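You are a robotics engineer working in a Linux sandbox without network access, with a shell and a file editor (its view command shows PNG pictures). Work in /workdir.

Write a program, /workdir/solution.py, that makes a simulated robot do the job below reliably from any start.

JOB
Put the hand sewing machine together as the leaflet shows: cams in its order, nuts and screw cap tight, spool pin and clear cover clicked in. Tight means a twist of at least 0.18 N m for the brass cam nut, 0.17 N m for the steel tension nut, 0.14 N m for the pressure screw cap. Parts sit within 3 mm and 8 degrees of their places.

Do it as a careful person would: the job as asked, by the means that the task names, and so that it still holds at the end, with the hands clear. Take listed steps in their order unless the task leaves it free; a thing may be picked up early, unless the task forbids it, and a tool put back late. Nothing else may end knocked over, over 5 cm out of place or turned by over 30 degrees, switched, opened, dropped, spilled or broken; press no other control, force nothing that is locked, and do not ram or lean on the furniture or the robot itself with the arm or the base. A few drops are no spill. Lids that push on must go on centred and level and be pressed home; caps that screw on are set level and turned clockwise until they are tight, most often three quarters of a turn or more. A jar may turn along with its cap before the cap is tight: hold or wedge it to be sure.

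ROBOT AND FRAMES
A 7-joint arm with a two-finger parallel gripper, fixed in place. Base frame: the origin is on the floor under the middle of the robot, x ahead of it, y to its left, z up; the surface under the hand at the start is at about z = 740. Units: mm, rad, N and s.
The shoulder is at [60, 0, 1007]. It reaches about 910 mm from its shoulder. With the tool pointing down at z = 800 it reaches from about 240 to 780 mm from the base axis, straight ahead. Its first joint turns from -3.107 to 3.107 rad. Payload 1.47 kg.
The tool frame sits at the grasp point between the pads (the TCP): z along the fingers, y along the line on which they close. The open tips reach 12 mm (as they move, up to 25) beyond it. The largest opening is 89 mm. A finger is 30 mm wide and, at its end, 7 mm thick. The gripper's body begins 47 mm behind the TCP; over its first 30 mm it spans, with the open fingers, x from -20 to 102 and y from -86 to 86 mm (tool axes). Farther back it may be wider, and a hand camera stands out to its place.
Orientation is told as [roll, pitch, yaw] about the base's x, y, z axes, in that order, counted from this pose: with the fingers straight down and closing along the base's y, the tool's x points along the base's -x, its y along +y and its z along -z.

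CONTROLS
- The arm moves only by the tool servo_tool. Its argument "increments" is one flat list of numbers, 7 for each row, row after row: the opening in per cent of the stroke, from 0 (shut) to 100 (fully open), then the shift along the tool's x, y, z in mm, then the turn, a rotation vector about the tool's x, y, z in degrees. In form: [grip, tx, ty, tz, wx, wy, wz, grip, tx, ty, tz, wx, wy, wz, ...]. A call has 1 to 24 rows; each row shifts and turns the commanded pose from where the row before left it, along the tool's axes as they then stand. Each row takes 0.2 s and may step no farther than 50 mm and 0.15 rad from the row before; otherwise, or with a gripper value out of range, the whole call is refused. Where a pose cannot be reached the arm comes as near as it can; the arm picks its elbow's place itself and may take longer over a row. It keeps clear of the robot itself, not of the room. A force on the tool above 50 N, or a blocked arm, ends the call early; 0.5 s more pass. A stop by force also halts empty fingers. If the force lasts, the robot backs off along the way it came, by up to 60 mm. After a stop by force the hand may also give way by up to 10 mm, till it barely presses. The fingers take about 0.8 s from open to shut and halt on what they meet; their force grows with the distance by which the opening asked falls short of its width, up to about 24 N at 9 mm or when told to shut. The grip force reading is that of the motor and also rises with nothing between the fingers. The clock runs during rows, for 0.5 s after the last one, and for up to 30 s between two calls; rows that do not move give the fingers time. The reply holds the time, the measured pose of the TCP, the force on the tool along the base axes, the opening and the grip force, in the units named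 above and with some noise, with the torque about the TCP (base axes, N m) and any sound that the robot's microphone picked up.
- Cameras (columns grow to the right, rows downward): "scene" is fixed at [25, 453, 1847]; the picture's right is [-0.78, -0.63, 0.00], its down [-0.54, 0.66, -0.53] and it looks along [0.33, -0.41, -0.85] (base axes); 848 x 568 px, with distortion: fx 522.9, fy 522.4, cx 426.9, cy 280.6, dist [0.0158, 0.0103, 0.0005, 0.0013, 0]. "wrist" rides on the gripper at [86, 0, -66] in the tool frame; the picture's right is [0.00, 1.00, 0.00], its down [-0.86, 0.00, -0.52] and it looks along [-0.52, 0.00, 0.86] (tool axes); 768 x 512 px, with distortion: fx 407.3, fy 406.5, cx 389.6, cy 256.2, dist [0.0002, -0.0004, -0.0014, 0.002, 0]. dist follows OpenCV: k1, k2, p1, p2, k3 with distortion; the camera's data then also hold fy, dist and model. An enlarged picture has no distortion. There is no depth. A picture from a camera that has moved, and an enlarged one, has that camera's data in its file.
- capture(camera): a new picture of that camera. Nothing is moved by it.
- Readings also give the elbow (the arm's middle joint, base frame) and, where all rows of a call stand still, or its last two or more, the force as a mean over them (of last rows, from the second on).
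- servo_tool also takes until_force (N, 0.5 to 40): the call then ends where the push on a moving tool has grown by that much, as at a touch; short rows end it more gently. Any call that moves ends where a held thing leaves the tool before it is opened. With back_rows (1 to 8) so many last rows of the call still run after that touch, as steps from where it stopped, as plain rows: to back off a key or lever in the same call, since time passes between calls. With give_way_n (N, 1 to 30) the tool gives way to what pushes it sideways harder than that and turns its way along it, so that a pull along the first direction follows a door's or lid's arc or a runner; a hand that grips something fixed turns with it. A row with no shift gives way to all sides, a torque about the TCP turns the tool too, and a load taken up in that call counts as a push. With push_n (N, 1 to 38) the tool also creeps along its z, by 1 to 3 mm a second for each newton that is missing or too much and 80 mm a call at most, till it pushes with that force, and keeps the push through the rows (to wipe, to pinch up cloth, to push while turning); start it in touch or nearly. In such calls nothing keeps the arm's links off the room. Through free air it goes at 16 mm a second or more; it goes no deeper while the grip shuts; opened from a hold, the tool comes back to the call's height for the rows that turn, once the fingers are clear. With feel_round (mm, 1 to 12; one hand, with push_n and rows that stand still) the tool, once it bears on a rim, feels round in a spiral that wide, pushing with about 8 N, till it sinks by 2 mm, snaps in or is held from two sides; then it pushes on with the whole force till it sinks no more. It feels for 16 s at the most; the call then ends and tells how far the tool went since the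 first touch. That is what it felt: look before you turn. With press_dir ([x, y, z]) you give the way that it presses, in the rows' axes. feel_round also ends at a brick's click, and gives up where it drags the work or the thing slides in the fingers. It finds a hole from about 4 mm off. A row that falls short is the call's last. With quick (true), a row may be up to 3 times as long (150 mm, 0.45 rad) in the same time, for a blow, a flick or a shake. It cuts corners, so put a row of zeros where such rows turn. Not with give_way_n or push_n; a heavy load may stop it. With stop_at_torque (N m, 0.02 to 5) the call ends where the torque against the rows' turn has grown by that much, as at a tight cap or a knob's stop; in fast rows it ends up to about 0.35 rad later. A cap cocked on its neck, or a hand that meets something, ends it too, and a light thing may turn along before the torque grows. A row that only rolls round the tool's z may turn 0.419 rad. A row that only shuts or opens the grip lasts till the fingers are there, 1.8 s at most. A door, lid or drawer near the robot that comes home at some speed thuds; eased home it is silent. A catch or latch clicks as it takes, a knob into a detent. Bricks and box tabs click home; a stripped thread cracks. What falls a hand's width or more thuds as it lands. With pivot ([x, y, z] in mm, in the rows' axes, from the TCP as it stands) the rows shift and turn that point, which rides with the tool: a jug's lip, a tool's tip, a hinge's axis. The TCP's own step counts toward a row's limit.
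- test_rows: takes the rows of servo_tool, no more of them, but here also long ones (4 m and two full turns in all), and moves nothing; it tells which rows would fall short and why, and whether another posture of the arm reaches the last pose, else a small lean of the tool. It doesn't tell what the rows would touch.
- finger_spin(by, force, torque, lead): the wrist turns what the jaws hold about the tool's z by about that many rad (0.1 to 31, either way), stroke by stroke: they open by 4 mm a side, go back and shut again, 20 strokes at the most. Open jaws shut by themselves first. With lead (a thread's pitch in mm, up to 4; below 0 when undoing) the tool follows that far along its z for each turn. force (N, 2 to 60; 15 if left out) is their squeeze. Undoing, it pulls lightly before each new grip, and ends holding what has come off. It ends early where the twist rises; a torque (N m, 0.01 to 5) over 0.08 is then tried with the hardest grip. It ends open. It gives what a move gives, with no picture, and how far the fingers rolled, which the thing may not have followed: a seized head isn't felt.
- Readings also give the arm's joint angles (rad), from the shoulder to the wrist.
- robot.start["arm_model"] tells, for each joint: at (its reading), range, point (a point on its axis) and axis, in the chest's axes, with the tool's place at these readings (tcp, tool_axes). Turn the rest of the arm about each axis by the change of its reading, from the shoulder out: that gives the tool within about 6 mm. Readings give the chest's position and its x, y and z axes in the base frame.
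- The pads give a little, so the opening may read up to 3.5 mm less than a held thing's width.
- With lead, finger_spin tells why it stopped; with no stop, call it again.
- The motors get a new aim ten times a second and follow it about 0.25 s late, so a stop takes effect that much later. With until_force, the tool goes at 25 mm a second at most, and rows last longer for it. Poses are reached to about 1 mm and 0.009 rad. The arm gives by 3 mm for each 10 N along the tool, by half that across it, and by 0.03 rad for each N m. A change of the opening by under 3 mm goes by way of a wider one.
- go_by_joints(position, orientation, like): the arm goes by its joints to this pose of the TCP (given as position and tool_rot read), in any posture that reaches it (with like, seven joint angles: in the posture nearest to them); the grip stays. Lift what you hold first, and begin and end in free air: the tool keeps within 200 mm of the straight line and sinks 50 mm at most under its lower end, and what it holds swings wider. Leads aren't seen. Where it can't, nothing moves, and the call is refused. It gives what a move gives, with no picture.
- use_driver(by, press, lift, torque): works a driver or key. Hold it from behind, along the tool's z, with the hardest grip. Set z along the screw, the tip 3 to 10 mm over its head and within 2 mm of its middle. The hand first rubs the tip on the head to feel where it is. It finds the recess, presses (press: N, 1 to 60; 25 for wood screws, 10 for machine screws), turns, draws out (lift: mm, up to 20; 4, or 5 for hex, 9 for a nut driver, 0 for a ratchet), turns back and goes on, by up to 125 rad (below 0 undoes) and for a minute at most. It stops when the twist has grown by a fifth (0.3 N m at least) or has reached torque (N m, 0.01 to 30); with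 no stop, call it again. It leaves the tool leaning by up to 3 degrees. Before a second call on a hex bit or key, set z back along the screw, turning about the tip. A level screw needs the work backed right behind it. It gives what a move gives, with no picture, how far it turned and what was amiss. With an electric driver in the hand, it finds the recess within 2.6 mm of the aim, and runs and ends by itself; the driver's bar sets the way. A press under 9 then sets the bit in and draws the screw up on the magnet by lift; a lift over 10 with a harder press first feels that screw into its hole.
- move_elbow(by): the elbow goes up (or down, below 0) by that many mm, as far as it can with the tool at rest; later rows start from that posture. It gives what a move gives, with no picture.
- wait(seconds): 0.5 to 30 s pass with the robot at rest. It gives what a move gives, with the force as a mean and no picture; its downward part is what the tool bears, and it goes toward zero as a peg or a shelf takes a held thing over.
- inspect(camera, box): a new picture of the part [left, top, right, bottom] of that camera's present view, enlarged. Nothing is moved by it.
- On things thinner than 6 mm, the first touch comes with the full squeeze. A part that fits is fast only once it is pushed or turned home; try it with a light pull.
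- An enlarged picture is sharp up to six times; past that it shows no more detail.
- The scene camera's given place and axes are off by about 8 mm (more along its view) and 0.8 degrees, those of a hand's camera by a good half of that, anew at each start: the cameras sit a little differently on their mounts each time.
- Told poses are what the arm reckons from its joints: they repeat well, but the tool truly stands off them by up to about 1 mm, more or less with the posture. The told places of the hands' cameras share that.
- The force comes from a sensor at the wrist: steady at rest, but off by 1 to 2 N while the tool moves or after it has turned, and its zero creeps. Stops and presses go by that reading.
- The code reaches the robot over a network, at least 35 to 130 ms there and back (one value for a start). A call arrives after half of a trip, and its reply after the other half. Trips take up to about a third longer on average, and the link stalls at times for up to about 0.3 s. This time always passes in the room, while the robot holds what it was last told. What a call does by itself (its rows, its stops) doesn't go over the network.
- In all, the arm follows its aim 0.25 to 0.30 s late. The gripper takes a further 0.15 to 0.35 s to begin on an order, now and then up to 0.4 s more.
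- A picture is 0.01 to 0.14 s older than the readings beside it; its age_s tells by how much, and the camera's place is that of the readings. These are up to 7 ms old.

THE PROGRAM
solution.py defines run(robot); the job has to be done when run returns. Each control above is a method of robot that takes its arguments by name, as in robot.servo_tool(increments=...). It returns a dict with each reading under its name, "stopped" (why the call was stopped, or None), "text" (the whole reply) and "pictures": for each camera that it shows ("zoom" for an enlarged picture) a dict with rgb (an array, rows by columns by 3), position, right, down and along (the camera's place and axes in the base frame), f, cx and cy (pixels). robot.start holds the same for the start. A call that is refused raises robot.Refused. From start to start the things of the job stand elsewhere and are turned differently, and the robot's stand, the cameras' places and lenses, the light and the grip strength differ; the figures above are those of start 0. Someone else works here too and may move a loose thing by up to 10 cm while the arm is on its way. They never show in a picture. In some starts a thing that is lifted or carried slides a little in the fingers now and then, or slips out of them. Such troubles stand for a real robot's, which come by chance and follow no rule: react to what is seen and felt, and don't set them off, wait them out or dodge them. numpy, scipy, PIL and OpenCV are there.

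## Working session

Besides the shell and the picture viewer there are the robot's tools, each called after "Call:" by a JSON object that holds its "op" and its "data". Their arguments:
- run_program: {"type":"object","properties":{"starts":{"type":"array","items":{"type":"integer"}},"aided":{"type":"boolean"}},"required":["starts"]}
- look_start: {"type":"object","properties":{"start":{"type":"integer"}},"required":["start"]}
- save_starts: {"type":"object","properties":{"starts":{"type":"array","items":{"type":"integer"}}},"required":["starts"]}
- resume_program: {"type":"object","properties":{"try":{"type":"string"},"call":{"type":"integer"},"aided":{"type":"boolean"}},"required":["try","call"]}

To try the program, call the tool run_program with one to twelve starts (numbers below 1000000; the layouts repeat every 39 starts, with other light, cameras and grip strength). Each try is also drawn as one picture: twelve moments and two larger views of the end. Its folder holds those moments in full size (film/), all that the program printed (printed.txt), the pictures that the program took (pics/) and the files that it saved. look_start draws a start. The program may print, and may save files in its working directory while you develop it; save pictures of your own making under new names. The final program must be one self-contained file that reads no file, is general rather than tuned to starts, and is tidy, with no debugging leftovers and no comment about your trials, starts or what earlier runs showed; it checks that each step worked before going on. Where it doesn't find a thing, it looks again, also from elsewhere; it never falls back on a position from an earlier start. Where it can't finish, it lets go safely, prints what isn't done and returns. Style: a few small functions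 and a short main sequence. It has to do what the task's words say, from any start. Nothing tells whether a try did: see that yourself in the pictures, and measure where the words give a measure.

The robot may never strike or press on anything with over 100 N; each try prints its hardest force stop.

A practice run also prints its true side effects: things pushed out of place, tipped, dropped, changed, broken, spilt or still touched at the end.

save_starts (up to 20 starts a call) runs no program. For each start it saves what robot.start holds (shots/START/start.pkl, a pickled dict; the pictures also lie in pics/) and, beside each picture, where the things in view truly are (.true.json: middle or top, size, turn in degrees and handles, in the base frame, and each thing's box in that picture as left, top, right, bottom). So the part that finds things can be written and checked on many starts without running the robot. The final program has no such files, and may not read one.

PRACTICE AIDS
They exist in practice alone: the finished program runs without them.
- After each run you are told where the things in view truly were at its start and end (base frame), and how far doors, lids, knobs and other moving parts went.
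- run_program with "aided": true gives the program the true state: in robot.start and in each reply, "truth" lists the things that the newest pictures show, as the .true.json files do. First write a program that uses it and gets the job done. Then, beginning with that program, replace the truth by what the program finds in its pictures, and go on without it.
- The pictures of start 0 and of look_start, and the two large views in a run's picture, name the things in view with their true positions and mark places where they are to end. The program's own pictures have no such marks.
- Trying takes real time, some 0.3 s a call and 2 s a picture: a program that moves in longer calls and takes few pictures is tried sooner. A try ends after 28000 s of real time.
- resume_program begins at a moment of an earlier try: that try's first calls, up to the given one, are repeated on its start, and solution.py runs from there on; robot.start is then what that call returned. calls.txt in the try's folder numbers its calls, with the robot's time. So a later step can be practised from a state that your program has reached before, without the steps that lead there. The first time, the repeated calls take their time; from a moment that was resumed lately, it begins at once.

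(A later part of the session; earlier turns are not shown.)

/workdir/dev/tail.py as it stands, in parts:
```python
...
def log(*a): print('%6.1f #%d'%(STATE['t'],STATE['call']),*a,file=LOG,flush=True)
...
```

Call:
{"op": "run_program", "data": {"starts": [3,10,1,8], "aided": true}}

```text
start 3: the program ran to its end; ended at 1984 s after 1420 calls; force stops 0; side effects: none; picture: runs/024_start3/film.png
truly, at the start (base frame, mm): bobbin case middle [168.0, 582.0, 756.0], turned -39.0 degrees; orange bobbin middle [280.0, 267.0, 746.0], turned -157.0 degrees; bobbin cover plate middle [256.0, 601.0, 758.0], turned -43.0 degrees; blue stitch cam middle [90.0, 531.0, 753.0], turned -157.0 degrees; yellow stitch cam middle [238.0, 705.0, 753.0], turned -43.0 degrees; red stitch cam middle [30.0, 630.0, 744.0], turned -81.0 degrees; white stitch cam middle [195.0, 658.0, 753.0], turned -43.0 degrees; green stitch cam middle [93.0, 705.0, 744.0], turned -132.0 degrees; tension disc middle [548.0, 56.0, 758.0], turned -45.0 degrees; tension disc middle [593.0, 101.0, 758.0], turned -45.0 degrees; spring cup middle [189.0, 537.0, 757.0], turned 131.0 degrees; red spool felt middle [639.0, 146.0, 758.0], turned -45.0 degrees; teal thread spool middle [675.0, 216.0, 777.0], turned -8.0 degrees; wooden crank handle middle [607.0, -4.0, 761.0], turned 135.0 degrees; brass cam nut middle [654.0, 395.0, 747.0], turned 62.0 degrees; clear cam cover middle [698.0, 87.0, 779.0], turned -45.0 degrees
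truly, at the end (base frame, mm): bobbin cover plate middle [329.0, 493.0, 803.0], turned -45.0 degrees; blue stitch cam middle [510.0, 317.0, 969.0], turned 135.0 degrees; yellow stitch cam middle [511.0, 317.0, 977.0], turned -135.0 degrees; red stitch cam middle [511.0, 316.0, 985.0], turned -135.0 degrees; white stitch cam middle [511.0, 317.0, 993.0], turned -45.0 degrees; green stitch cam middle [511.0, 317.0, 1001.0], turned 135.0 degrees; tension disc middle [420.0, 408.0, 972.0], turned -3.0 degrees; tension disc middle [420.0, 408.0, 967.0], turned -24.0 degrees; spring cup middle [420.0, 408.0, 983.0], turned 101.0 degrees; red spool felt middle [639.0, 146.0, 758.0], turned -45.0 degrees; teal thread spool middle [675.0, 216.0, 777.0], turned -8.0 degrees; wooden crank handle middle [607.0, -3.0, 761.0], turned 135.0 degrees; brass cam nut middle [510.0, 317.0, 1011.0], turned 26.0 degrees; clear cam cover middle [510.0, 317.0, 996.0], turned -15.0 degrees; steel tension nut middle [775.0, 544.0, 752.0], turned -146.0 degrees; pressure screw cap middle [377.0, 450.0, 977.0], turned -62.0 degrees
trying again: the yellow cam is not in the fingers
trying again: the steel tension nut cannot be grasped
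trying again: the arm did not get to the steel tension nut
trying again: the arm did not get to the steel tension nut
trying again: the steel tension nut cannot be grasped
trying again: the steel tension nut cannot be grasped
trying again: the steel tension nut cannot be grasped
trying again: the steel tension nut cannot be grasped
trying again: the arm did not get to the steel tension nut
not fitted: steel tension nut, spool pin, spool felt, thread spool, crank handle

start 10: the program ran to its end; ended at 1018 s after 667 calls; force stops 0; side effects: none; picture: runs/024_start10/film.png
truly, at the start (base frame, mm): bobbin case middle [53.0, 667.0, 756.0], turned -149.0 degrees; orange bobbin middle [187.0, 374.0, 746.0], turned -101.0 degrees; bobbin cover plate middle [166.0, 666.0, 758.0], turned 93.0 degrees; blue stitch cam middle [-43.0, 701.0, 744.0], turned -141.0 degrees; yellow stitch cam middle [193.0, 802.0, 753.0], turned -44.0 degrees; red stitch cam middle [16.0, 616.0, 753.0], turned -44.0 degrees; white stitch cam middle [355.0, 674.0, 744.0], turned -125.0 degrees; green stitch cam middle [31.0, 741.0, 744.0], turned 149.0 degrees; tension disc middle [477.0, 126.0, 758.0], turned -45.0 degrees; tension disc middle [523.0, 172.0, 758.0], turned -45.0 degrees; spring cup middle [108.0, 724.0, 757.0], turned 0.0 degrees; red spool felt middle [568.0, 217.0, 758.0], turned -45.0 degrees; teal thread spool middle [690.0, 223.0, 777.0], turned 76.0 degrees; wooden crank handle middle [537.0, 67.0, 761.0], turned 136.0 degrees; brass cam nut middle [586.0, 427.0, 747.0], turned 16.0 degrees; clear cam cover middle [627.0, 158.0, 779.0], turned -45.0 degrees
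truly, at the end (base frame, mm): bobbin cover plate middle [259.0, 564.0, 803.0], turned -135.0 degrees; blue stitch cam middle [440.0, 387.0, 969.0], turned 134.0 degrees; yellow stitch cam middle [440.0, 387.0, 977.0], turned -45.0 degrees; red stitch cam middle [440.0, 388.0, 985.0], turned -45.0 degrees; white stitch cam middle [440.0, 388.0, 993.0], turned -135.0 degrees; green stitch cam middle [440.0, 388.0, 1001.0], turned 45.0 degrees; tension disc middle [477.0, 126.0, 758.0], turned -45.0 degrees; tension disc middle [523.0, 172.0, 758.0], turned -45.0 degrees; spring cup middle [108.0, 724.0, 757.0], turned 0.0 degrees; red spool felt middle [568.0, 217.0, 758.0], turned -45.0 degrees; teal thread spool middle [690.0, 223.0, 777.0], turned 76.0 degrees; wooden crank handle middle [537.0, 67.0, 761.0], turned 136.0 degrees; brass cam nut middle [569.0, 451.0, 746.0], turned 84.0 degrees; clear cam cover middle [627.0, 158.0, 779.0], turned -45.0 degrees; steel tension nut middle [730.0, 148.0, 747.0], turned -50.0 degrees; pressure screw cap middle [105.0, 590.0, 761.0], turned -43.0 degrees
trying again: the arm did not get to the cover plate
trying again: the brass cam nut is not in the fingers
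trying again: the brass cam nut cannot be grasped
trying again: the brass cam nut cannot be grasped
trying again: the brass cam nut cannot be grasped
trying again: the brass cam nut cannot be grasped
trying again: the brass cam nut cannot be grasped
trying again: the brass cam nut cannot be grasped
trying again: the brass cam nut cannot be grasped
trying again: the brass cam nut cannot be grasped
not fitted: brass cam nut, clear cover, tension disc, tension disc, spring cup, screw cap, steel tension nut, spool pin, spool felt, thread spool, crank handle

start 1: the program ran to its end; ended at 1751 s after 1120 calls; force stops 0; side effects: none; picture: runs/024_start1/film.png
truly, at the start (base frame, mm): bobbin case middle [172.0, 377.0, 747.0], turned 180.0 degrees; orange bobbin middle [492.0, 627.0, 746.0], turned -22.0 degrees; bobbin cover plate middle [262.0, 613.0, 758.0], turned -45.0 degrees; blue stitch cam middle [43.0, 645.0, 744.0], turned 147.0 degrees; yellow stitch cam middle [144.0, 604.0, 753.0], turned 94.0 degrees; red stitch cam middle [106.0, 536.0, 753.0], turned 118.0 degrees; white stitch cam middle [111.0, 709.0, 744.0], turned 35.0 degrees; green stitch cam middle [219.0, 566.0, 753.0], turned 125.0 degrees; tension disc middle [548.0, 56.0, 758.0], turned -45.0 degrees; tension disc middle [593.0, 101.0, 758.0], turned -45.0 degrees; spring cup middle [329.0, 268.0, 748.0], turned 143.0 degrees; red spool felt middle [639.0, 146.0, 758.0], turned -45.0 degrees; teal thread spool middle [759.0, 199.0, 777.0], turned 37.0 degrees; wooden crank handle middle [607.0, -4.0, 761.0], turned 135.0 degrees; brass cam nut middle [433.0, 128.0, 747.0], turned -177.0 degrees; clear cam cover middle [698.0, 87.0, 779.0], turned -45.0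 degrees
truly, at the end (base frame, mm): bobbin case middle [329.0, 493.0, 786.0], turned -121.0 degrees; orange bobbin middle [329.0, 493.0, 787.0], turned -78.0 degrees; bobbin cover plate middle [206.0, 680.0, 758.0], turned -43.0 degrees; blue stitch cam middle [511.0, 317.0, 969.0], turned 44.0 degrees; yellow stitch cam middle [511.0, 317.0, 977.0], turned 44.0 degrees; red stitch cam middle [511.0, 316.0, 985.0], turned 45.0 degrees; white stitch cam middle [510.0, 317.0, 993.0], turned -45.0 degrees; green stitch cam middle [511.0, 316.0, 1001.0], turned 45.0 degrees; tension disc middle [420.0, 408.0, 967.0], turned -3.0 degrees; tension disc middle [419.0, 408.0, 972.0], turned -16.0 degrees; spring cup middle [420.0, 408.0, 983.0], turned 143.0 degrees; red spool felt middle [463.0, 364.0, 967.0], turned -68.0 degrees; teal thread spool middle [462.0, 364.0, 998.0], turned 79.0 degrees; wooden crank handle middle [541.0, 204.0, 879.0], turned -135.0 degrees; brass cam nut middle [511.0, 317.0, 1011.0], turned -168.0 degrees; clear cam cover middle [511.0, 317.0, 996.0], turned -16.0 degrees
trying again: the arm did not get to the bobbin
trying again: the cover plate is not in the fingers
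trying again: the arm did not get to the cover plate
trying again: the cover plate is not where it was seen
trying again: the cover plate is not where it was seen
trying again: the cover plate is not in the fingers
the machine is put together

start 8: the program ran to its end; ended at 2019 s after 1272 calls; force stops 0; side effects: none; picture: runs/024_start8/film.png
truly, at the start (base frame, mm): bobbin case middle [61.0, 451.0, 756.0], turned -124.0 degrees; orange bobbin middle [191.0, 790.0, 746.0], turned -122.0 degrees; bobbin cover plate middle [227.0, 578.0, 758.0], turned -45.0 degrees; blue stitch cam middle [54.0, 659.0, 744.0], turned -148.0 degrees; yellow stitch cam middle [142.0, 592.0, 753.0], turned 79.0 degrees; red stitch cam middle [171.0, 499.0, 753.0], turned 170.0 degrees; white stitch cam middle [83.0, 546.0, 753.0], turned 41.0 degrees; green stitch cam middle [-39.0, 549.0, 744.0], turned -42.0 degrees; tension disc middle [513.0, 21.0, 758.0], turned -45.0 degrees; tension disc middle [558.0, 66.0, 758.0], turned -45.0 degrees; spring cup middle [509.0, 605.0, 748.0], turned 118.0 degrees; red spool felt middle [603.0, 111.0, 758.0], turned -45.0 degrees; teal thread spool middle [735.0, 110.0, 777.0], turned -129.0 degrees; wooden crank handle middle [572.0, -39.0, 761.0], turned 135.0 degrees; brass cam nut middle [799.0, 95.0, 747.0], turned 136.0 degrees; clear cam cover middle [663.0, 52.0, 779.0], turned -45.0 degrees
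truly, at the end (base frame, mm): bobbin cover plate middle [294.0, 458.0, 803.0], turned -45.0 degrees; blue stitch cam middle [476.0, 281.0, 969.0], turned 135.0 degrees; yellow stitch cam middle [475.0, 282.0, 977.0], turned 44.0 degrees; red stitch cam middle [475.0, 281.0, 985.0], turned 135.0 degrees; white stitch cam middle [475.0, 281.0, 993.0], turned -45.0 degrees; green stitch cam middle [475.0, 281.0, 1001.0], turned -135.0 degrees; tension disc middle [384.0, 373.0, 972.0], turned -4.0 degrees; spring cup middle [384.0, 373.0, 983.0], turned 108.0 degrees; red spool felt middle [428.0, 329.0, 967.0], turned -56.0 degrees; teal thread spool middle [429.0, 329.0, 998.0], turned -98.0 degrees; wooden crank handle middle [543.0, 222.0, 751.0], turned -134.0 degrees; brass cam nut middle [475.0, 281.0, 1011.0], turned -176.0 degrees; clear cam cover middle [475.0, 281.0, 996.0], turned -16.0 degrees; steel tension nut middle [384.0, 373.0, 997.0], turned -106.0 degrees; pressure screw cap middle [342.0, 415.0, 977.0], turned -74.0 degrees; spool pin middle [428.0, 329.0, 993.0], turned -33.0 degrees
trying again: the bobbin case is not in the fingers
trying again: the arm did not get to the bobbin
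trying again: the arm did not get to the bobbin
trying again: the cover plate is not in the fingers
trying again: the steel tension nut is not in the fingers
trying again: the way to the crank handle is blocked
trying again: the way to the crank handle is blocked
trying again: the way to the crank handle is blocked
trying again: the way to the crank handle is blocked
trying again: the way to the crank handle is blocked
trying again: the way to the crank handle is blocked
trying again: the way to the crank handle is blocked
trying again: the way to the crank handle is blocked
not fitted: crank handle
```

```bash
cd /workdir; cat > dev/ev.py <<'EOF'
import sys,re
# events: lines before each FAILED
n=int(sys.argv[2]) if len(sys.argv)>2 else 3; pat=sys.argv[3] if len(sys.argv)>3 else ''
L=open(f'/workdir/runs/{sys.argv[1]}/log.txt').read().split('\n'); seen={}
for i,l in enumerate(L):
    if 'FAILED' in l and pat in l:
        m=l.split('FAILED')[1]; seen[m]=seen.get(m,0)+1
        if seen[m]>2 or ('grasped' in m and seen[m]>1): continue
        for k in L[max(i-n,0):i+1]: print(re.sub(r' +',' ',re.sub(r'Tz \S+|cpu \S+','',k))[:230])
        print()
EOF
for s in 3 10 1 8; do echo "#### $s"; python3 dev/ev.py 024_start$s 3; done
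```

```text
#### 3
 316.7 #212 . servo 1 [237.2 702.7 793.3] F [-0.2 0.1 0.2] w 49.7 0.1 j [ 0.1 -0.2 0.4] | 
 318.4 #213 . servo 5 {'until_force': 5} [237.2 702.5 775.3] F [-0.3 0. 0.4] w 49.7 0.1 j [ 0.1 -0.2 0.4] | 
 320.0 #214 . servo 1 [237.2 702.5 775.5] F [-0.2 0.2 0.1] w 0.0 22.6 j [ 0.1 -0.2 0.4] | 
 320.0 #214 FAILED the yellow cam is not in the fingers

1343.4 #858 PLAN steel tension nut [173.6 -67. 72.6] zaxis -0.0 None 
1343.4 #858 PLAN steel tension nut [173.6 -67. 72.6] zaxis -0.0 None 
1343.4 #858 PLAN steel tension nut [173.6 -67. 72.6] zaxis -0.0 None 
1343.4 #858 FAILED the steel tension nut cannot be grasped

1461.2 #954 . servo 6 [593.2 381.2 992.2] F [ 1.2 -2. 4.5] w 31.5 0.1 j [-1.7 -1.1 1.7] | out of reach, approached as far as the arm can: row 1 (row 1: joint 1 at its end (1 is at the shoulder); short by 0.0 mm and 0.105 rad)
1462.0 #955 . servo 13 [593.2 381.2 992.2] F [ 1.3 -2.1 4.6] w 31.5 0.1 j [-1.7 -1.1 1.7] | out of reach, approached as far as the arm can: row 1 (row 1: joint 1 at its end (1 is at the shoulder); short by 0.0 mm and 0.105 rad)
1463.0 #956 . move_ 0 {'by': 300} [593.2 381.2 992.2] F [ 1.3 -2.1 4.6] w 31.5 0.1 j [-1.7 -1.1 1.7] | out of reach, approached as far as the arm can: row 1
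1463.0 #956 FAILED the arm did not get to the steel tension nut

1567.8 #1052 . servo 6 [593.2 381.2 992.2] F [ 1.5 -1.6 4.9] w 30.8 0.1 j [-1.7 -1.1 1.7] | out of reach, approached as far as the arm can: row 1 (row 1: joint 1 at its end (1 is at the shoulder); short by 0.0 mm and 0.105 rad)
1568.6 #1053 . servo 13 [593.2 381.2 992.2] F [ 1.5 -1.9 4.8] w 30.8 0.1 j [-1.7 -1.1 1.7] | out of reach, approached as far as the arm can: row 1 (row 1: joint 1 at its end (1 is at the shoulder); short by 0.0 mm and 0.105 rad)
1569.6 #1054 . move_ 0 {'by': 300} [593.2 381.2 992.2] F [ 1.5 -1.9 4.7] w 30.8 0.1 j [-1.7 -1.1 1.7] | out of reach, approached as far as the arm can: row 1
1569.6 #1054 FAILED the arm did not get to the steel tension nut

#### 10
 203.2 #154 PLAN cover plate [-270.3 3.4 9. ] zaxis 1.0 h 1.26 lean 0.29 -> h 0.60 lean 0.29 foot [11.6 0. 35.6] 
 207.4 #155 . servo 1 [ 111.6 626.7 1152. ] F [ 0. 1.5 -0.1] w 18.7 0.1 j [ 0.2 -0.2 0.2] | 
 208.8 #156 . servo 11 [ 123.7 606.4 1141.5] F [-0.2 1.1 0. ] w 18.7 0.1 j [ 0.3 -0.2 -0.2] | out of reach, approached as far as the arm can: row 4 (row 4: the arm is stretched; short by 2.0 mm and 0.07 rad)
 208.8 #156 FAILED the arm did not get to the cover plate

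 490.8 #324 . servo 10 [ 555.2 401.7 1003.8] F [-0.1 -0.2 4.2] w 0.0 23.1 j [ 0. -0. -0.1] | stopped in row 8: the held thing left the tool
 492.5 #325 . servo 5 [ 442. 388.6 1112.4] F [ 0.2 -0.3 0.1] w 0.0 22.4 j [ 0.1 -0. 0. ] | 
 493.5 #326 . servo 2 [ 442.3 387.9 1054.9] F [ 0.3 -0.1 0.5] w 0.0 22.7 j [ 0.1 -0. 0. ] | 
 493.5 #326 FAILED the brass cam nut is not in the fingers

 546.8 #369 PLAN brass cam nut [167.5 136.1 13. ] zaxis -1.0 None 
 546.8 #369 PLAN brass cam nut [167.5 136.1 13. ] zaxis -1.0 None 
 546.8 #369 PLAN brass cam nut [167.5 136.1 13. ] zaxis -1.0 None 
 546.8 #369 FAILED the brass cam nut cannot be grasped

#### 1
 171.9 #134 . servo 1 [ 170.5 567.2 1150.9] F [ 1.4 -0.1 0.4] w 27.2 0.0 j [ 0.8 -0.3 0.3] | 
 174.6 #135 . servo 16 [ 299.7 523.5 1134.4] F [ 0.2 -0.1 -0.3] w 27.2 0.1 j [ 0.7 -0.7 -1. ] | out of reach, approached as far as the arm can: row 10 (row 10: the arm is stretched; short by 22.0 mm and 0.122 rad)
 175.6 #136 . move_ 0 {'by': 300} [ 299.9 523.2 1134.4] F [0.1 0.3 0. ] w 27.2 0.2 j [ 0.7 -0.7 -1. ] | out of reach, approached as far as the arm can: row 1
 175.6 #136 FAILED the arm did not get to the bobbin

 239.1 #175 . servo 1 [263.4 612.7 807.3] F [0. 0. 0.2] w 19.2 0.1 j [ 0.3 -0.5 -0.5] | 
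 240.9 #176 . servo 6 {'until_force': 5} [263.1 612.9 786.7] F [0.4 0.3 0.1] w 19.2 0.1 j [ 0.3 -0.5 -0.5] | 
 242.3 #177 . servo 1 [263.1 612.9 786.7] F [ 0.2 0.2 -0.1] w 0.0 21.6 j [ 0.3 -0.5 -0.5] | 
 242.3 #177 FAILED the cover plate is not in the fingers

 317.8 #229 PLAN cover plate [-350.9 41.2 9. ] zaxis 1.0 h 2.08 lean 0.29 -> h 0.76 lean 0.29 foot [11.6 0. 35.6] 
 323.8 #230 . servo 1 [ 69.5 639.8 1134. ] F [ 1.3 -0.7 -0.3] w 19.6 0.0 j [ 0.4 -0.2 0.2] | 
 326.0 #231 . servo 16 [ 124.7 632.5 1126.8] F [ 0.3 -0.8 -0.4] w 19.6 0.0 j [ 0.4 -0.2 -0.8] | out of reach, approached as far as the arm can: row 8 (row 8: the arm is stretched; short by 8.0 mm and 0.14 rad)
 326.0 #231 FAILED the arm did not get to the cover plate

 448.2 #307 . servo 12 [ 239.6 468.5 1119.8] F [1.1 0.1 0. ] w 19.2 0.0 j [-0. 0.2 0.7] | 
 450.6 #308 . servo 5 [241.6 468.6 922.7] F [1.5 0.4 0.4] w 19.2 0.1 j [-0. 0.2 0.6] | 
 450.6 #309 LOC 54 sight cover plate d [ 9.2 1.4 -0. ] rot [-0. 0. 1.4] sup 0.17 truth-fit [-44.7 209.9 -51.5] tilt 0 
 450.6 #309 FAILED the cover plate is not where it was seen

 574.3 #386 . servo 8 [ 242.4 467.9 1119.7] F [ 1.3 -0.3 0.7] w 18.9 0.0 j [-0. 0.1 0.3] | 
 575.9 #387 . servo 5 [243.1 469.8 922.9] F [1.2 0.8 0.6] w 18.9 0.1 j [-0. 0.1 0.2] | 
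 575.9 #388 LOC 68 sight cover plate d [-5.5 5.5 0. ] rot [ 0. 0. -1.] sup 0.11 truth-fit [-31.1 205.5 -51.5] tilt 0 
 575.9 #388 FAILED the cover plate is not where it was seen

 708.2 #470 . servo 1 [237.2 470.2 859.2] F [ 0. 0.2 -0.4] w 19.2 0.1 j [-0.1 -0.3 -1.2] | 
 710.0 #471 . servo 6 {'until_force': 5} [237.9 469.8 837.8] F [ 0.1 -0.1 0.1] w 19.2 0.2 j [-0.1 -0.4 -1.1] | 
 711.4 #472 . servo 1 [237.9 469.8 837.8] F [-0.1 0. -0.1] w 0.0 20.1 j [-0.1 -0.4 -1.1] | 
 711.4 #472 FAILED the cover plate is not in the fingers

#### 8
 171.7 #127 . servo 1 [ 60.8 455.9 803.6] F [ 0.2 -0.2 0. ] w 40.5 0.0 j [ 0.4 -0.1 0.2] | 
 173.5 #128 . servo 6 {'until_force': 5} [ 60.7 456.3 781.5] F [ 0. 0.3 -0.1] w 40.5 0.0 j [ 0.4 -0.2 0.2] | 
 174.9 #129 . servo 1 [ 60.4 456.2 781.4] F [ 0. 0.2 -0.2] w 0.0 20.0 j [ 0.4 -0.2 0.2] | 
 174.9 #129 FAILED the bobbin case is not in the fingers

 269.1 #197 PLAN bobbin [-440.9 159.1 -0. ] zaxis 1.0 h 2.52 lean 0.59 -> h 1.25 lean 0.59 foot [14.9 0. 30.5] 
 272.4 #198 . servo 1 [ 130.8 528.5 1147.6] F [ 0.5 -0.1 -0.2] w 27.5 0.1 j [ 0.2 -0.1 0.2] | 
 274.4 #199 . servo 21 [ 144.5 589.1 1137.7] F [ 0.4 0.1 -0.5] w 27.5 0.1 j [ 0.1 -0.1 -0.6] | out of reach, approached as far as the arm can: row 7 (row 7: the arm is stretched; short by 6.0 mm and 0.07 rad)
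 274.4 #199 FAILED the arm did not get to the bobbin

 284.0 #208 PLAN bobbin [-440.2 158.7 -0. ] zaxis 1.0 h -2.54 lean 0.59 -> h 1.25 lean 0.59 foot [14.9 0. 30.5] 
 287.3 #209 . servo 1 [ 42.5 656.1 1125.8] F [ 0.9 -0.1 0.1] w 27.5 0.1 j [ 0.1 -0.1 0.2] | 
 289.4 #210 . servo 22 [ 81.3 677.1 1123.3] F [ 0.7 0. -0.5] w 27.5 0.1 j [-0. -0.2 0.8] | out of reach, approached as far as the arm can: row 7 (row 7: the arm is stretched; short by 7.0 mm and 0.122 rad)
 289.4 #210 FAILED the arm did not get to the bobbin

 355.9 #251 . servo 1 [226.4 576.9 786.5] F [0. 0.2 0.3] w 12.4 27.9 j [-0.3 0.1 -0.5] | 
 355.9 #251 ROUTE top 130 len 225 
 358.5 #252 . servo 8 [286.5 471.1 869.6] F [1.1 0. 0.1] w 0.0 19.7 j [-0.4 -0. -0.7] | stopped in row 8: the held thing left the tool
 358.5 #252 FAILED the cover plate is not in the fingers

1033.7 #666 . servo 1 [668.6 200.1 778.3] F [-0.3 0. 0.3] w 24.5 27.8 j [ 0.2 -0.1 0.1] | 
1033.7 #666 ROUTE top 323 len 549 
1036.4 #667 . servo 20 [642.7 237.4 896.8] F [-0.4 0.5 1.1] w 0.0 22.5 j [ 0.2 -0.1 0.1] | stopped in row 7: the held thing left the tool
1036.4 #667 FAILED the steel tension nut is not in the fingers

1425.8 #901 . servo 7 [553.6 210.5 853.3] F [ 0.2 -0.5 -0.1] w 29.2 0.2 j [-0.5 0.7 0.6] | 
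1425.8 #902 LOC 139 sight crank handle d [-0.5 0.2 0. ] rot [0. 0. 0.3] sup 0.55 truth-fit [-0. -0.3 -0.4] tilt 92 
1427.3 #903 . servo 3 {'until_force': 8} [554.2 211.3 846.2] F [1.1 0.3 0.2] w 28.7 0.0 j [-0.4 0.7 0.6] | stopped in row 1: touch
1427.3 #903 FAILED the way to the crank handle is blocked

1498.4 #951 . servo 3 {'until_force': 8} [554.8 209.6 799.7] F [-0.1 -0.1 0. ] w 29.2 0.0 j [-0.4 0.9 -2.6] | 
1499.2 #952 . servo 1 [555.8 209.7 800.2] F [ 0.2 0.1 -0.2] w 29.2 0.0 j [-0.4 0.9 -2.6] | 
1501.9 #953 . servo 9 {'until_force': 5} [555.8 210.4 767.5] F [-0.1 -0.3 0.9] w 29.2 0.0 j [-0.4 0.9 -2.6] | stopped in row 9: touch
1501.9 #953 FAILED the way to the crank handle is blocked
```

```bash
cd /workdir && F='s/Tz [^ ]* //; s/cpu.*//; s/  */ /g'; echo "## 3 steel"; awk '/=== STEP steel/,0' runs/024_start3/log.txt | sed "$F" | grep -v "wait\|PROBE" | cut -c1-200 | grep "LOC\|PLAN\|CHANGES\|FAILED\|ROUTE\|left" | head -50; echo "## 8 handle";  awk '/=== STEP crank/,0' runs/024_start8/log.txt | sed "$F" | grep -v "wait\|PROBE" | cut -c1-200 | head -42
```

```text
## 3 steel
1003.9 #619 LOC 97 look_on_post steel tension nut d [ -0.9 0.1 -11.5] rot [-0. -0. 0.] sup 0.40 
1003.9 #619 PLAN steel tension nut [385.2 78.6 9. ] zaxis 1.0 h -0.35 lean -0.10 -> h -0.06 lean -0.10 foot [-0.7 0. 28. ] 
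1013.8 #624 LOC 98 sight steel tension nut d [-0.2 0.6 -0. ] rot [0. 0. 0.] sup 0.75 
1021.2 #628 ROUTE top 323 len 608 
1026.6 #631 LOC 99 feel_hold steel tension nut d [-0.2 -0. 0.4] rot [-0. -0.4 -0. ] sup 0.92 
1251.2 #767 LOC 100 look_on_post steel tension nut d [0. 0. 0.] rot [0. 0. 0.] sup 0.00 
1254.7 #771 LOC 101 look_on_post steel tension nut d [0. 0. 0.] rot [0. 0. 0.] sup 0.00 
1257.7 #775 LOC 102 examine steel tension nut d [0. 0. 0.] rot [0. 0. 0.] sup 0.00 
1279.2 #806 CHANGES [[117.0, 77.0, 60.0], [73.0, 77.0, 60.0], [34.0, 80.0, 60.0], [162.0, -60.0, 60.0], [-71.0, 78.0, 60.0], [167.0, 28.0, 60.0]]
1282.8 #810 LOC 103 examine steel tension nut d [-7.3 -7.6 0. ] rot [ 0. -0. -0.] sup 0.16 
1282.8 #810 LOC 104 examine steel tension nut d [14.8 24.2 -0. ] rot [ -0. -0. -135.] sup 0.57 
1282.8 #810 LOC 105 examine steel tension nut d [-14.9 2.2 0. ] rot [-0. -0. 0.] sup 0.15 
1289.9 #814 LOC 106 examine steel tension nut d [ -3.8 -11.4 -0. ] rot [ 0. -0. -0.] sup 0.18 
1289.9 #814 LOC 107 examine steel tension nut d [14.7 5.5 -0. ] rot [ -0. -0. -133.8] sup 0.35 
1289.9 #814 LOC 108 examine steel tension nut d [-19.7 5.3 0. ] rot [-0. 0. 0.] sup 0.14 
1297.0 #818 LOC 109 examine steel tension nut d [-12.8 -6.2 0. ] rot [-0. 0. -0.] sup 0.15 
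1297.0 #818 LOC 110 examine steel tension nut d [24.5 10.3 -0. ] rot [ -0. -0. -135.] sup 0.59 
1297.0 #818 LOC 111 examine steel tension nut d [-22.2 2.8 0. ] rot [ 0. -0. -0.] sup 0.16 
1304.0 #822 LOC 112 examine steel tension nut d [-3.4 -5. -0. ] rot [ 0. 0. -0.] sup 0.30 
1304.0 #822 LOC 113 examine steel tension nut d [ 9.8 -13.8 -0. ] rot [ -0. 0. 120.6] sup 0.60 
1304.0 #822 LOC 114 examine steel tension nut d [10.4 9.7 -0. ] rot [-0. -0. -0.] sup 0.24 
1311.2 #826 LOC 115 examine steel tension nut d [ -0.7 -16.6 -0. ] rot [-0. -0. -0.] sup 0.19 
1311.2 #826 LOC 116 examine steel tension nut d [9.6 8.5 0. ] rot [-0. 0. 45.2] sup 0.60 
1311.2 #826 LOC 117 examine steel tension nut d [ -0.3 -17. -0. ] rot [ 0. -0. -0.] sup 0.16 
1318.3 #830 LOC 118 examine steel tension nut d [-2.6 2. -0. ] rot [ 0. 0. -0.] sup 0.22 
1318.3 #830 LOC 119 examine steel tension nut d [ 5. 6.9 -0. ] rot [ 0. 0. -46.2] sup 0.48 
1318.3 #830 LOC 120 examine steel tension nut d [ 2.1 7.2 -0. ] rot [-0. -0. 0.] sup 0.25 
1325.5 #834 LOC 121 examine steel tension nut d [0. 0. 0.] rot [0. 0. 0.] sup 0.00 
1328.5 #838 LOC 122 examine steel tension nut d [0. 0. 0.] rot [0. 0. 0.] sup 0.00 
1331.5 #842 LOC 123 examine steel tension nut d [0. 0. 0.] rot [0. 0. 0.] sup 0.00 
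1334.5 #846 LOC 124 examine steel tension nut d [0.1 2. 0. ] rot [-0. 0. 0.] sup 0.11 
1337.4 #850 LOC 125 examine steel tension nut d [-4. 8.6 0. ] rot [-0. -0. 0.] sup 0.30 
1340.4 #854 LOC 126 examine steel tension nut d [ 9. -3. -0.] rot [0. 0. 0.] sup 0.33 
1343.4 #858 LOC 127 examine steel tension nut d [ 3.5 -3.4 -0. ] rot [0. 0. 0.] sup 0.07 
1343.4 #858 PLAN steel tension nut [173.6 -67. 72.6] zaxis -0.0 None 
1343.4 #858 PLAN steel tension nut [173.6 -67. 72.6] zaxis -0.0 None 
1343.4 #858 PLAN steel tension nut [173.6 -67. 72.6] zaxis -0.0 None 
1343.4 #858 PLAN steel tension nut [173.6 -67. 72.6] zaxis -0.0 None 
1343.4 #858 PLAN steel tension nut [173.6 -67. 72.6] zaxis -0.0 None 
1343.4 #858 PLAN steel tension nut [173.6 -67. 72.6] zaxis -0.0 None 
1343.4 #858 PLAN steel tension nut [173.6 -67. 72.6] zaxis -0.0 None 
1343.4 #858 PLAN steel tension nut [173.6 -67. 72.6] zaxis -0.0 None 
1343.4 #858 PLAN steel tension nut [173.6 -67. 72.6] zaxis -0.0 None 
1343.4 #858 FAILED the steel tension nut cannot be grasped
1357.9 #865 LOC 128 look_on_post steel tension nut d [0. 0. 0.] rot [0. 0. 0.] sup 0.00 
1360.9 #869 LOC 129 examine steel tension nut d [0. 0. 0.] rot [0. 0. 0.] sup 0.00 
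1382.5 #900 CHANGES [[117.0, 77.0, 60.0], [73.0, 77.0, 60.0], [32.0, 80.0, 60.0], [167.0, 28.0, 60.0], [162.0, -60.0, 60.0], [-71.0, 78.0, 60.0]]
1386.0 #904 LOC 130 examine steel tension nut d [-7.3 -7.6 0. ] rot [ 0. -0. -0.] sup 0.15 
1386.0 #904 LOC 131 examine steel tension nut d [15.6 23.4 -0. ] rot [ -0. -0. -135.1] sup 0.57 
1386.0 #904 LOC 132 examine steel tension nut d [-6.7 -7.5 0. ] rot [-0. -0. 0.] sup 0.14 
## 8 handle
1325.5 #837 === STEP crank handle real 1744
1327.6 #838 . servo 6 [ 562.9 25.8 1145.6] F [0.3 0.1 0. ] w 88.4 0.1 j [-0.3 0. -0.2] | 
1328.6 #840 LOC 131 look_on_post crank handle d [ -0.1 0.1 -51.1] rot [-0. -0. 0.] sup 0.29 truth-fit [ 119.9 -101.7 244.1] tilt 90 
1328.6 #840 PLAN crank handle [ 389.4 -158.7 20.2] zaxis -0.0 h -0.71 lean 0.00 -> h -1.14 lean -0.00 foot [-25. 0. 19.9] 
1330.6 #841 . servo 1 [ 562.6 26.8 1145.9] F [0.1 0.2 0.1] w 29.6 0.0 j [-0.3 0. -0.2] | 
1332.8 #842 . servo 8 [ 571.3 -37.3 1113.8] F [-0.1 0.1 0.1] w 29.6 0.1 j [-0.4 0.1 0.7] | 
1334.8 #843 . servo 7 [571.3 -37.3 859.1] F [ 0.2 -0.1 0. ] w 29.6 0.1 j [-0.3 0.1 0.6] | 
1334.8 #844 LOC 132 sight crank handle d [0. 0.3 0. ] rot [0. 0. 0.4] sup 0.69 truth-fit [ 0. -1.9 0.7] tilt 90 
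1337.9 #845 . servo 3 {'until_force': 8} [571.1 -36.5 799.8] F [0. 0. 0.2] w 29.6 0.1 j [-0.3 0.2 0.6] | 
1338.7 #846 . servo 1 [571.5 -37.5 806.8] F [ 0. -0.1 0.3] w 29.6 0.1 j [-0.4 0.2 0.6] | 
1340.8 #847 . servo 7 {'until_force': 5} [572.3 -37.7 780.4] F [-0.2 -0.1 0. ] w 29.6 0.1 j [-0.3 0.2 0.5] | 
1342.2 #848 . servo 1 [572.2 -37.7 780.4] F [-0.1 0. 0. ] w 21.9 27.8 j [-0.3 0.2 0.5] | 
1342.2 #848 ROUTE top 161 len 270 
1345.1 #849 . servo 9 [553.7 121.5 893.7] F [-0.4 0. -0.4] w 21.9 28.0 j [-0.3 0.1 1. ] | 
1345.1 #850 LOC 133 feel_hold crank handle d [0.3 0.1 1.1] rot [ 0. 0.4 -0.1] sup 0.72 truth-fit [ 1.5 -0.8 0.5] tilt 90 
1347.1 #851 . servo 1 [549.2 127. 892.2] F [-0.1 -0.1 -0.2] w 21.9 27.7 j [-0.3 0.1 1. ] | 
1347.1 #851 lift 59.5 xy [ 7.6 -0.1]
1348.8 #852 . servo 16 {'until_force': 6} [541.6 132.6 893.2] F [ 1.2 -0.8 -0.6] w 21.9 28.3 j [-0.3 0.1 1. ] | stopped in row 5: touch
1348.8 #852 lift 50.2 xy [ 6.6 -1.6]
1358.7 #853 . servo 3 {'push_n': 8, 'feel_round': 3} [501.2 166.6 885.8] F [ 0.3 -0.6 -0.4] w 21.9 27.7 j [-0.2 -0. 1.1] | the tool went since the first touch: [-40.4, 33.6, -7.6] / stopped in row 3: 
1358.7 #853 lift -1.9 xy [14.7 -5.8]
1360.7 #854 . servo 1 [501.2 166.5 886.8] F [-0.2 0. -0.2] w 28.7 0.1 j [-0.2 -0. 1.1] | heard: thud
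1361.9 #855 . servo 3 [500.7 166.4 910.8] F [ 0. 0.3 -0.2] w 28.7 0.0 j [-0.2 -0. 1.2] | 
1362.9 #856 . servo 2 [500.1 166.3 970.7] F [ 0. 0.1 -0.4] w 28.7 0.0 j [-0.2 -0. 1.2] | 
1362.9 #857 LOC 134 look_on_post crank handle d [ -0.1 0.4 -51.4] rot [-0. -0. 0.] sup 0.42 truth-fit [129.9 62.6 39.7] tilt 92 
1364.5 #858 . servo 4 [ 499.5 166.7 1120. ] F [-0.1 0.1 -0.3] w 88.7 0.1 j [-0.2 -0. 1.2] | 
1366.7 #859 . servo 8 [ 561.4 26.2 1153.7] F [0.3 0.3 0.4] w 88.7 0.1 j [-0.4 0. -0.1] | 
1367.8 #861 LOC 135 look_on_post crank handle d [ -0.1 -0.1 -50.6] rot [ 0. -0. 0.] sup 0.31 truth-fit [129.9 63.1 39. ] tilt 92 
1369.7 #862 . servo 6 [ 619.2 -165.2 1159. ] F [ 0. -0.1 0.2] w 88.7 0.0 j [-0.6 0.3 -0.2] | 
1370.8 #864 LOC 136 examine crank handle d [42.8 9.5 0. ] rot [ -0. -0. -89.7] sup 0.41 truth-fit [-36.5 250. -9.3] tilt 92 
1375.8 #865 . servo 15 [ 368.8 347.7 1121. ] F [-0.2 0.4 0.9] w 88.7 0.0 j [ 0. -0.1 0.1] | 
1379.4 #868 . servo 9 [ 410.9 326.5 1124.6] F [-0.1 0.4 0.3] w 88.7 0.1 j [ 0.6 -0.5 1.5] | 
1384.7 #871 . servo 18 [ 333.8 403. 1123.9] F [0.4 0.4 0.6] w 88.7 0.0 j [-0.3 0.5 -1.3] | 
1388.0 #874 . servo 8 [ 109.2 566.7 1132.9] F [0. 0.1 0.6] w 88.7 0.0 j [0.2 0. 0. ] | 
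1391.0 #877 . servo 6 [ 183.9 329.4 1155.5] F [0.2 0.4 0.2] w 88.7 0.0 j [ 0. 0. -0.] | 
1395.1 #880 . servo 8 [ 357.7 601.6 1129.7] F [0. 0.5 0.4] w 88.7 0.1 j [-0. 0. -0.] | 
1399.3 #883 . servo 8 [ 570.2 387.5 1129.9] F [0.1 0.4 0.1] w 88.7 0.1 j [-0.2 0. -0. ] | 
1402.7 #886 . servo 8 [ 353.5 155.2 1156.5] F [-0.1 0.4 0.1] w 88.7 0.1 j [-0.2 -0.1 0.1] | 
1405.9 #889 . servo 7 [ 603.8 39.1 1137. ] F [0.3 0.2 0.1] w 88.7 0.1 j [-0.5 -0.1 0. ] | 
1409.4 #892 . servo 4 [ 725.7 140.2 1131.6] F [0. 0.5 0.4] w 88.7 0.1 j [-0.5 0.2 -0.1] | 
1410.5 #894 CHANGES [[230.0, 5.0, 0.0], [-390.0, 63.0, 9.0], [9.0, 12.0, 60.0], [-359.0, 134.0, 9.0], [-394.0, -145.0, 9.0], [-167.0, -60.0, 60.0]]
1412.6 #895 . servo 4 [ 635.9 38. 1152. ] F [0.1 0.1 0.3] w 88.7 0.0 j [-0.5 0.2 -0.3] | 
```

```bash
cd /workdir && F='s/Tz [^ ]* //; s/cpu.*//; s/  */ /g'; awk '$2=="#631",$2=="#772"' runs/024_start3/log.txt | sed 's/cpu.*//; s/  */ /g' | cut -c1-250 | awk 'NR<16 || NR>128'; echo; awk '/=== STEP spool felt/,/=== STEP crank/' runs/024_start8/log.txt | sed "$F" | grep -v "wait\|PROBE\|LOC" | cut -c1-220 | tail -32
```

```text
1026.6 #631 LOC 99 feel_hold steel tension nut d [-0.2 -0. 0.4] rot [-0. -0.4 -0. ] sup 0.92 
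1027.7 #632 . servo 1 [586.7 394.8 943.5] F [ 0.3 -0.3 -0.3] Tz 0.0 w 23.7 28.2 j [-1.6 -1.3 0.6] | 
1027.7 #632 lift -75.8 xy [127.8 110.8]
1032.4 #633 . servo 20 {'until_force': 6} [ 591.7 383.6 1002.7] F [-0.2 0.1 -0.5] Tz -0.01 w 23.7 27.3 j [-1.6 -1.2 0.6] | 
1032.4 #633 lift -16.5 xy [139.2 106.9]
1033.6 #634 . servo 1 [ 591.7 383.8 1002.7] F [-0.1 -0.2 0.2] Tz 0.0 w 29.7 0.0 j [-1.6 -1.2 0.6] | heard: thud, thud
1034.5 #635 . servo 3 [592.6 383.4 992.6] F [-0.3 0.1 -0.4] Tz 0.0 w 29.7 0.1 j [-1.6 -1.2 0.6] | out of reach, approached as far as the arm can: row 1 (row 1: joint 1 at its end (1 is at the shoulder); short by 22.0 mm and 0.017 rad)
1036.3 #636 . servo 6 [592.3 383.5 992.9] F [-1. 2.1 -5.2] Tz -0.04 w 29.7 0.1 j [-1.5 -1.2 -1.6] | 
1037.6 #637 . servo 1 [592.3 383.3 992.5] F [-1.1 2.1 -5. ] Tz -0.04 w 18.9 0.0 j [-1.5 -1.2 -1.6] | 
1040.0 #638 . servo 9 {'stop_at_torque': 0.11} [592.8 383.4 992.5] F [ 0.8 -2.1 4.5] Tz 0.03 w 18.9 0.1 j [-1.6 -1.1 1.7] | 
1041.3 #639 . servo 1 [592.8 383.4 992.3] F [ 1.1 -2.4 4.5] Tz 0.05 w 29.7 0.1 j [-1.6 -1.1 1.7] | 
1042.1 #640 . servo 6 [592.8 383.4 992.3] F [ 1. -2.3 4.6] Tz 0.04 w 29.7 0.1 j [-1.6 -1.1 1.7] | out of reach, approached as far as the arm can: row 1 (row 1: joint 1 at its end (1 is at the shoulder); short by 1.0 mm and 0.07 rad)
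1044.6 #641 . servo 9 [592.8 382.9 992.5] F [ 0. -0.2 -0.4] Tz 0.0 w 29.7 0.1 j [-1.5 -1.2 -1.6] | 
1045.8 #642 . servo 1 [592.8 382.8 992.2] F [-0.1 0. -0.5] Tz 0.01 w 18.9 0.1 j [-1.5 -1.2 -1.6] | 
1048.2 #643 . servo 9 {'stop_at_torque': 0.11} [592.8 383.3 992.1] F [ 0.7 -2.2 5. ] Tz 0.03 w 18.9 0.1 j [-1.6 -1.1 1.7] | 
1237.5 #757 . servo 1 [592.6 381.2 992.1] F [ 0.4 -0.2 0. ] Tz 0.0 w 18.9 0.0 j [-1.5 -1.2 -1.6] | 
1239.9 #758 . servo 9 {'stop_at_torque': 0.11} [593. 381.4 992.3] F [ 0.7 -2.1 4.8] Tz 0.03 w 18.9 0.0 j [-1.7 -1.1 1.7] | 
1241.1 #759 . servo 1 [593. 381.6 992.8] F [ 0.8 -1.6 4.8] Tz 0.03 w 29.7 0.1 j [-1.7 -1.1 1.7] | 
1242.0 #760 . servo 5 [593. 381.6 992.7] F [ 0.7 -1.8 4.7] Tz 0.03 w 29.7 0.1 j [-1.7 -1.1 1.7] | out of reach, approached as far as the arm can: row 1 (row 1: joint 1 at its end (1 is at the shoulder); short by 0.0 mm and 0.122 rad)
1244.5 #761 . servo 9 [592.8 381.5 992.3] F [-0.8 0.4 0.2] Tz -0.02 w 29.7 0.1 j [-1.5 -1.2 -1.6] | 
1245.8 #762 . servo 1 [593.3 380.9 992.5] F [-0.4 -0.3 0.1] Tz 0.0 w 18.9 0.0 j [-1.5 -1.2 -1.6] | 
1248.2 #763 . servo 9 {'stop_at_torque': 0.11} [593.2 381.3 992.3] F [ 1. -1.4 5.1] Tz 0.03 w 18.9 0.0 j [-1.7 -1.1 1.7] | 
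1249.5 #764 . servo 1 [593.2 381.2 992.2] F [ 1. -1.5 5. ] Tz 0.04 w 29.7 0.1 j [-1.7 -1.1 1.7] | 
1250.3 #765 . servo 3 [593.2 381.2 992.2] F [ 1. -1.6 5. ] Tz 0.03 w 29.7 0.1 j [-1.7 -1.1 1.7] | out of reach, approached as far as the arm can: row 1 (row 1: joint 1 at its end (1 is at the shoulder); short by 0.0 mm and 0.122 rad)
1251.2 #766 . servo 3 [593.2 381.2 992.2] F [ 1. -1.7 4.9] Tz 0.03 w 29.7 0.0 j [-1.7 -1.1 1.7] | out of reach, approached as far as the arm can: row 1 (row 1: joint 1 at its end (1 is at the shoulder); short by 0.0 mm and 0.105 rad)
1251.2 #767 LOC 100 look_on_post steel tension nut d [0. 0. 0.] rot [0. 0. 0.] sup 0.00 
1252.8 #768 . servo 6 [593.3 381.2 992.2] F [ 0.8 -1.7 4.9] Tz 0.03 w 88.8 0.0 j [-1.7 -1.1 1.7] | out of reach, approached as far as the arm can: row 1 (row 1: joint 1 at its end (1 is at the shoulder); short by 0.0 mm and 0.105 rad)
1253.6 #769 . servo 15 [593.2 381.2 992.2] F [ 0.9 -1.8 4.9] Tz 0.04 w 88.8 0.0 j [-1.7 -1.1 1.7] | out of reach, approached as far as the arm can: row 1 (row 1: joint 1 at its end (1 is at the shoulder); short by 0.0 mm and 0.105 rad)
1254.7 #770 . wait 0 {'seconds': 0.5} [593.2 381.2 992.2] F [ 0.9 -1.5 4.9] Tz 0.03 w 88.8 0.1 j [-1.7 -1.1 1.7] | 
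1254.7 #771 LOC 101 look_on_post steel tension nut d [0. 0. 0.] rot [0. 0. 0.] sup 0.00 
1255.8 #772 . servo 6 [593.2 381.2 992.2] F [ 1. -1.5 4.8] Tz 0.03 w 88.8 0.1 j [-1.7 -1.1 1.7] | out of reach, approached as far as the arm can: row 1 (row 1: joint 1 at its end (1 is at the shoulder); short by 0.0 mm and 0.105 rad)

1276.4 #803 lift 75.4 xy [ 0.4 -0.3]
1280.4 #804 . servo 17 {'until_force': 6} [427.7 329.2 996.9] F [-0.3 0.2 0.2] w 32.8 27.9 j [ 0.2 -0. 0.7] | 
1280.4 #804 lift 8.9 xy [-0.1 -0.4]
1281.6 #805 . servo 1 [427.7 329.2 996.9] F [0. 0. 0.] w 39.6 0.0 j [ 0.2 -0. 0.7] | 
1282.6 #806 . servo 2 [ 427.7 329.2 1021.9] F [0. 0.1 0. ] w 39.6 0.1 j [ 0.2 -0. 0.6] | 
1283.7 #807 . servo 2 [ 428.2 329.2 1080.9] F [ 0.1 0.1 -0.4] w 39.6 0.1 j [ 0.2 -0. 0.6] | 
1285.2 #809 . servo 1 [ 428. 329.1 1113.1] F [ 0.3 0.2 -0.1] w 88.7 0.1 j [ 0.2 -0. 0.6] | 
1287.0 #810 . servo 5 [ 452. 220.3 1133.4] F [-0.1 0.2 0.3] w 88.7 0.1 j [-0. 0. -0.1] | 
1288.0 #812 === STEP thread spool real 1711
1289.0 #813 . servo 1 [ 443.4 229.5 1132.7] F [-0.1 0. 0.1] w 88.7 0.1 j [-0. 0. -0.1] | 
1290.1 #815 PLAN thread spool [425.5 61.1 9. ] zaxis 1.0 h -0.07 lean -0.00 -> h 0.06 lean -0.00 foot [ 0. 0. 50.8] 
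1292.3 #816 . servo 1 [ 443.6 229.4 1132.9] F [0.4 0.3 0.2] w 36.7 0.0 j [-0. 0. -0.1] | 
1294.2 #817 . servo 6 [ 651.2 96. 1113.1] F [ 0.3 -0.2 0. ] w 36.7 0.1 j [-0.2 0.1 0. ] | 
1297.0 #818 . servo 7 [734.3 109.8 879. ] F [ 0.3 -0.1 0.1] w 36.7 0.0 j [-0.1 0.1 0. ] | 
1299.5 #820 . servo 3 {'until_force': 8} [733.8 109.9 835.7] F [0.1 0. 0.2] w 36.7 0.1 j [-0.1 0.1 0. ] | 
1301.1 #821 . servo 1 [733.6 110.7 841.2] F [ 0. 0.1 -0.1] w 36.7 0.1 j [-0.1 0.1 0. ] | 
1301.9 #822 . servo 1 [734.8 110.4 842. ] F [-0.4 -0.1 -0.1] w 36.7 0.1 j [-0.1 0.1 0. ] | 
1304.7 #823 . servo 11 {'until_force': 5} [734.9 110.6 800.4] F [ 0. -0.1 0.1] w 36.7 0.1 j [-0.1 0.1 0. ] | 
1305.9 #824 . servo 1 [734.9 110.6 800.5] F [0.2 0.1 0. ] w 29.6 28.2 j [-0.1 0.1 0. ] | 
1305.9 #824 ROUTE top 374 len 625 
1311.6 #825 . servo 22 [ 428.1 329.1 1093.6] F [ 0. -0.2 -0.1] w 28.4 28.0 j [ 0.1 -0. -0.1] | 
1312.6 #827 . servo 1 [ 426.2 327.7 1084.7] F [ 0. -0.1 -0.1] w 28.4 27.6 j [ 0.1 -0. -0.1] | 
1313.4 #828 . servo 1 [ 427.4 328.1 1090.3] F [ 0.1 0. -0.2] w 28.4 28.0 j [ 0.1 -0. -0.1] | 
1313.4 #828 lift 69.3 xy [ 0.5 -0.1]
1317.6 #829 . servo 18 {'until_force': 6} [ 427.5 328.6 1021.7] F [-0.5 -0.3 1.9] w 28.4 27.9 j [ 0.1 -0. -0.1] | 
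1317.6 #829 lift 0.7 xy [0.2 0.4]
1318.8 #830 . servo 1 [ 427.5 328.7 1020.6] F [0.2 0.2 0.2] w 35.5 0.0 j [ 0.1 -0. -0.1] | 
1319.8 #831 . servo 2 [ 427. 328.6 1044.8] F [0. 0. 0.2] w 35.5 0.1 j [ 0.1 -0. -0.1] | 
1320.8 #832 . servo 2 [ 426.9 328.5 1104.1] F [ 0.3 -0.1 0. ] w 35.5 0.0 j [ 0.1 -0. -0.1] | 
1322.4 #834 . servo 1 [ 427.3 328.5 1113.3] F [0.1 0.2 0. ] w 88.4 0.1 j [ 0.1 -0. -0.1] | 
1324.4 #835 . servo 3 [ 444.3 230.1 1133. ] F [0.3 0.4 0.4] w 88.4 0.2 j [-0.1 0. -0.1] | 
1325.5 #837 === STEP crank handle real 1744
```

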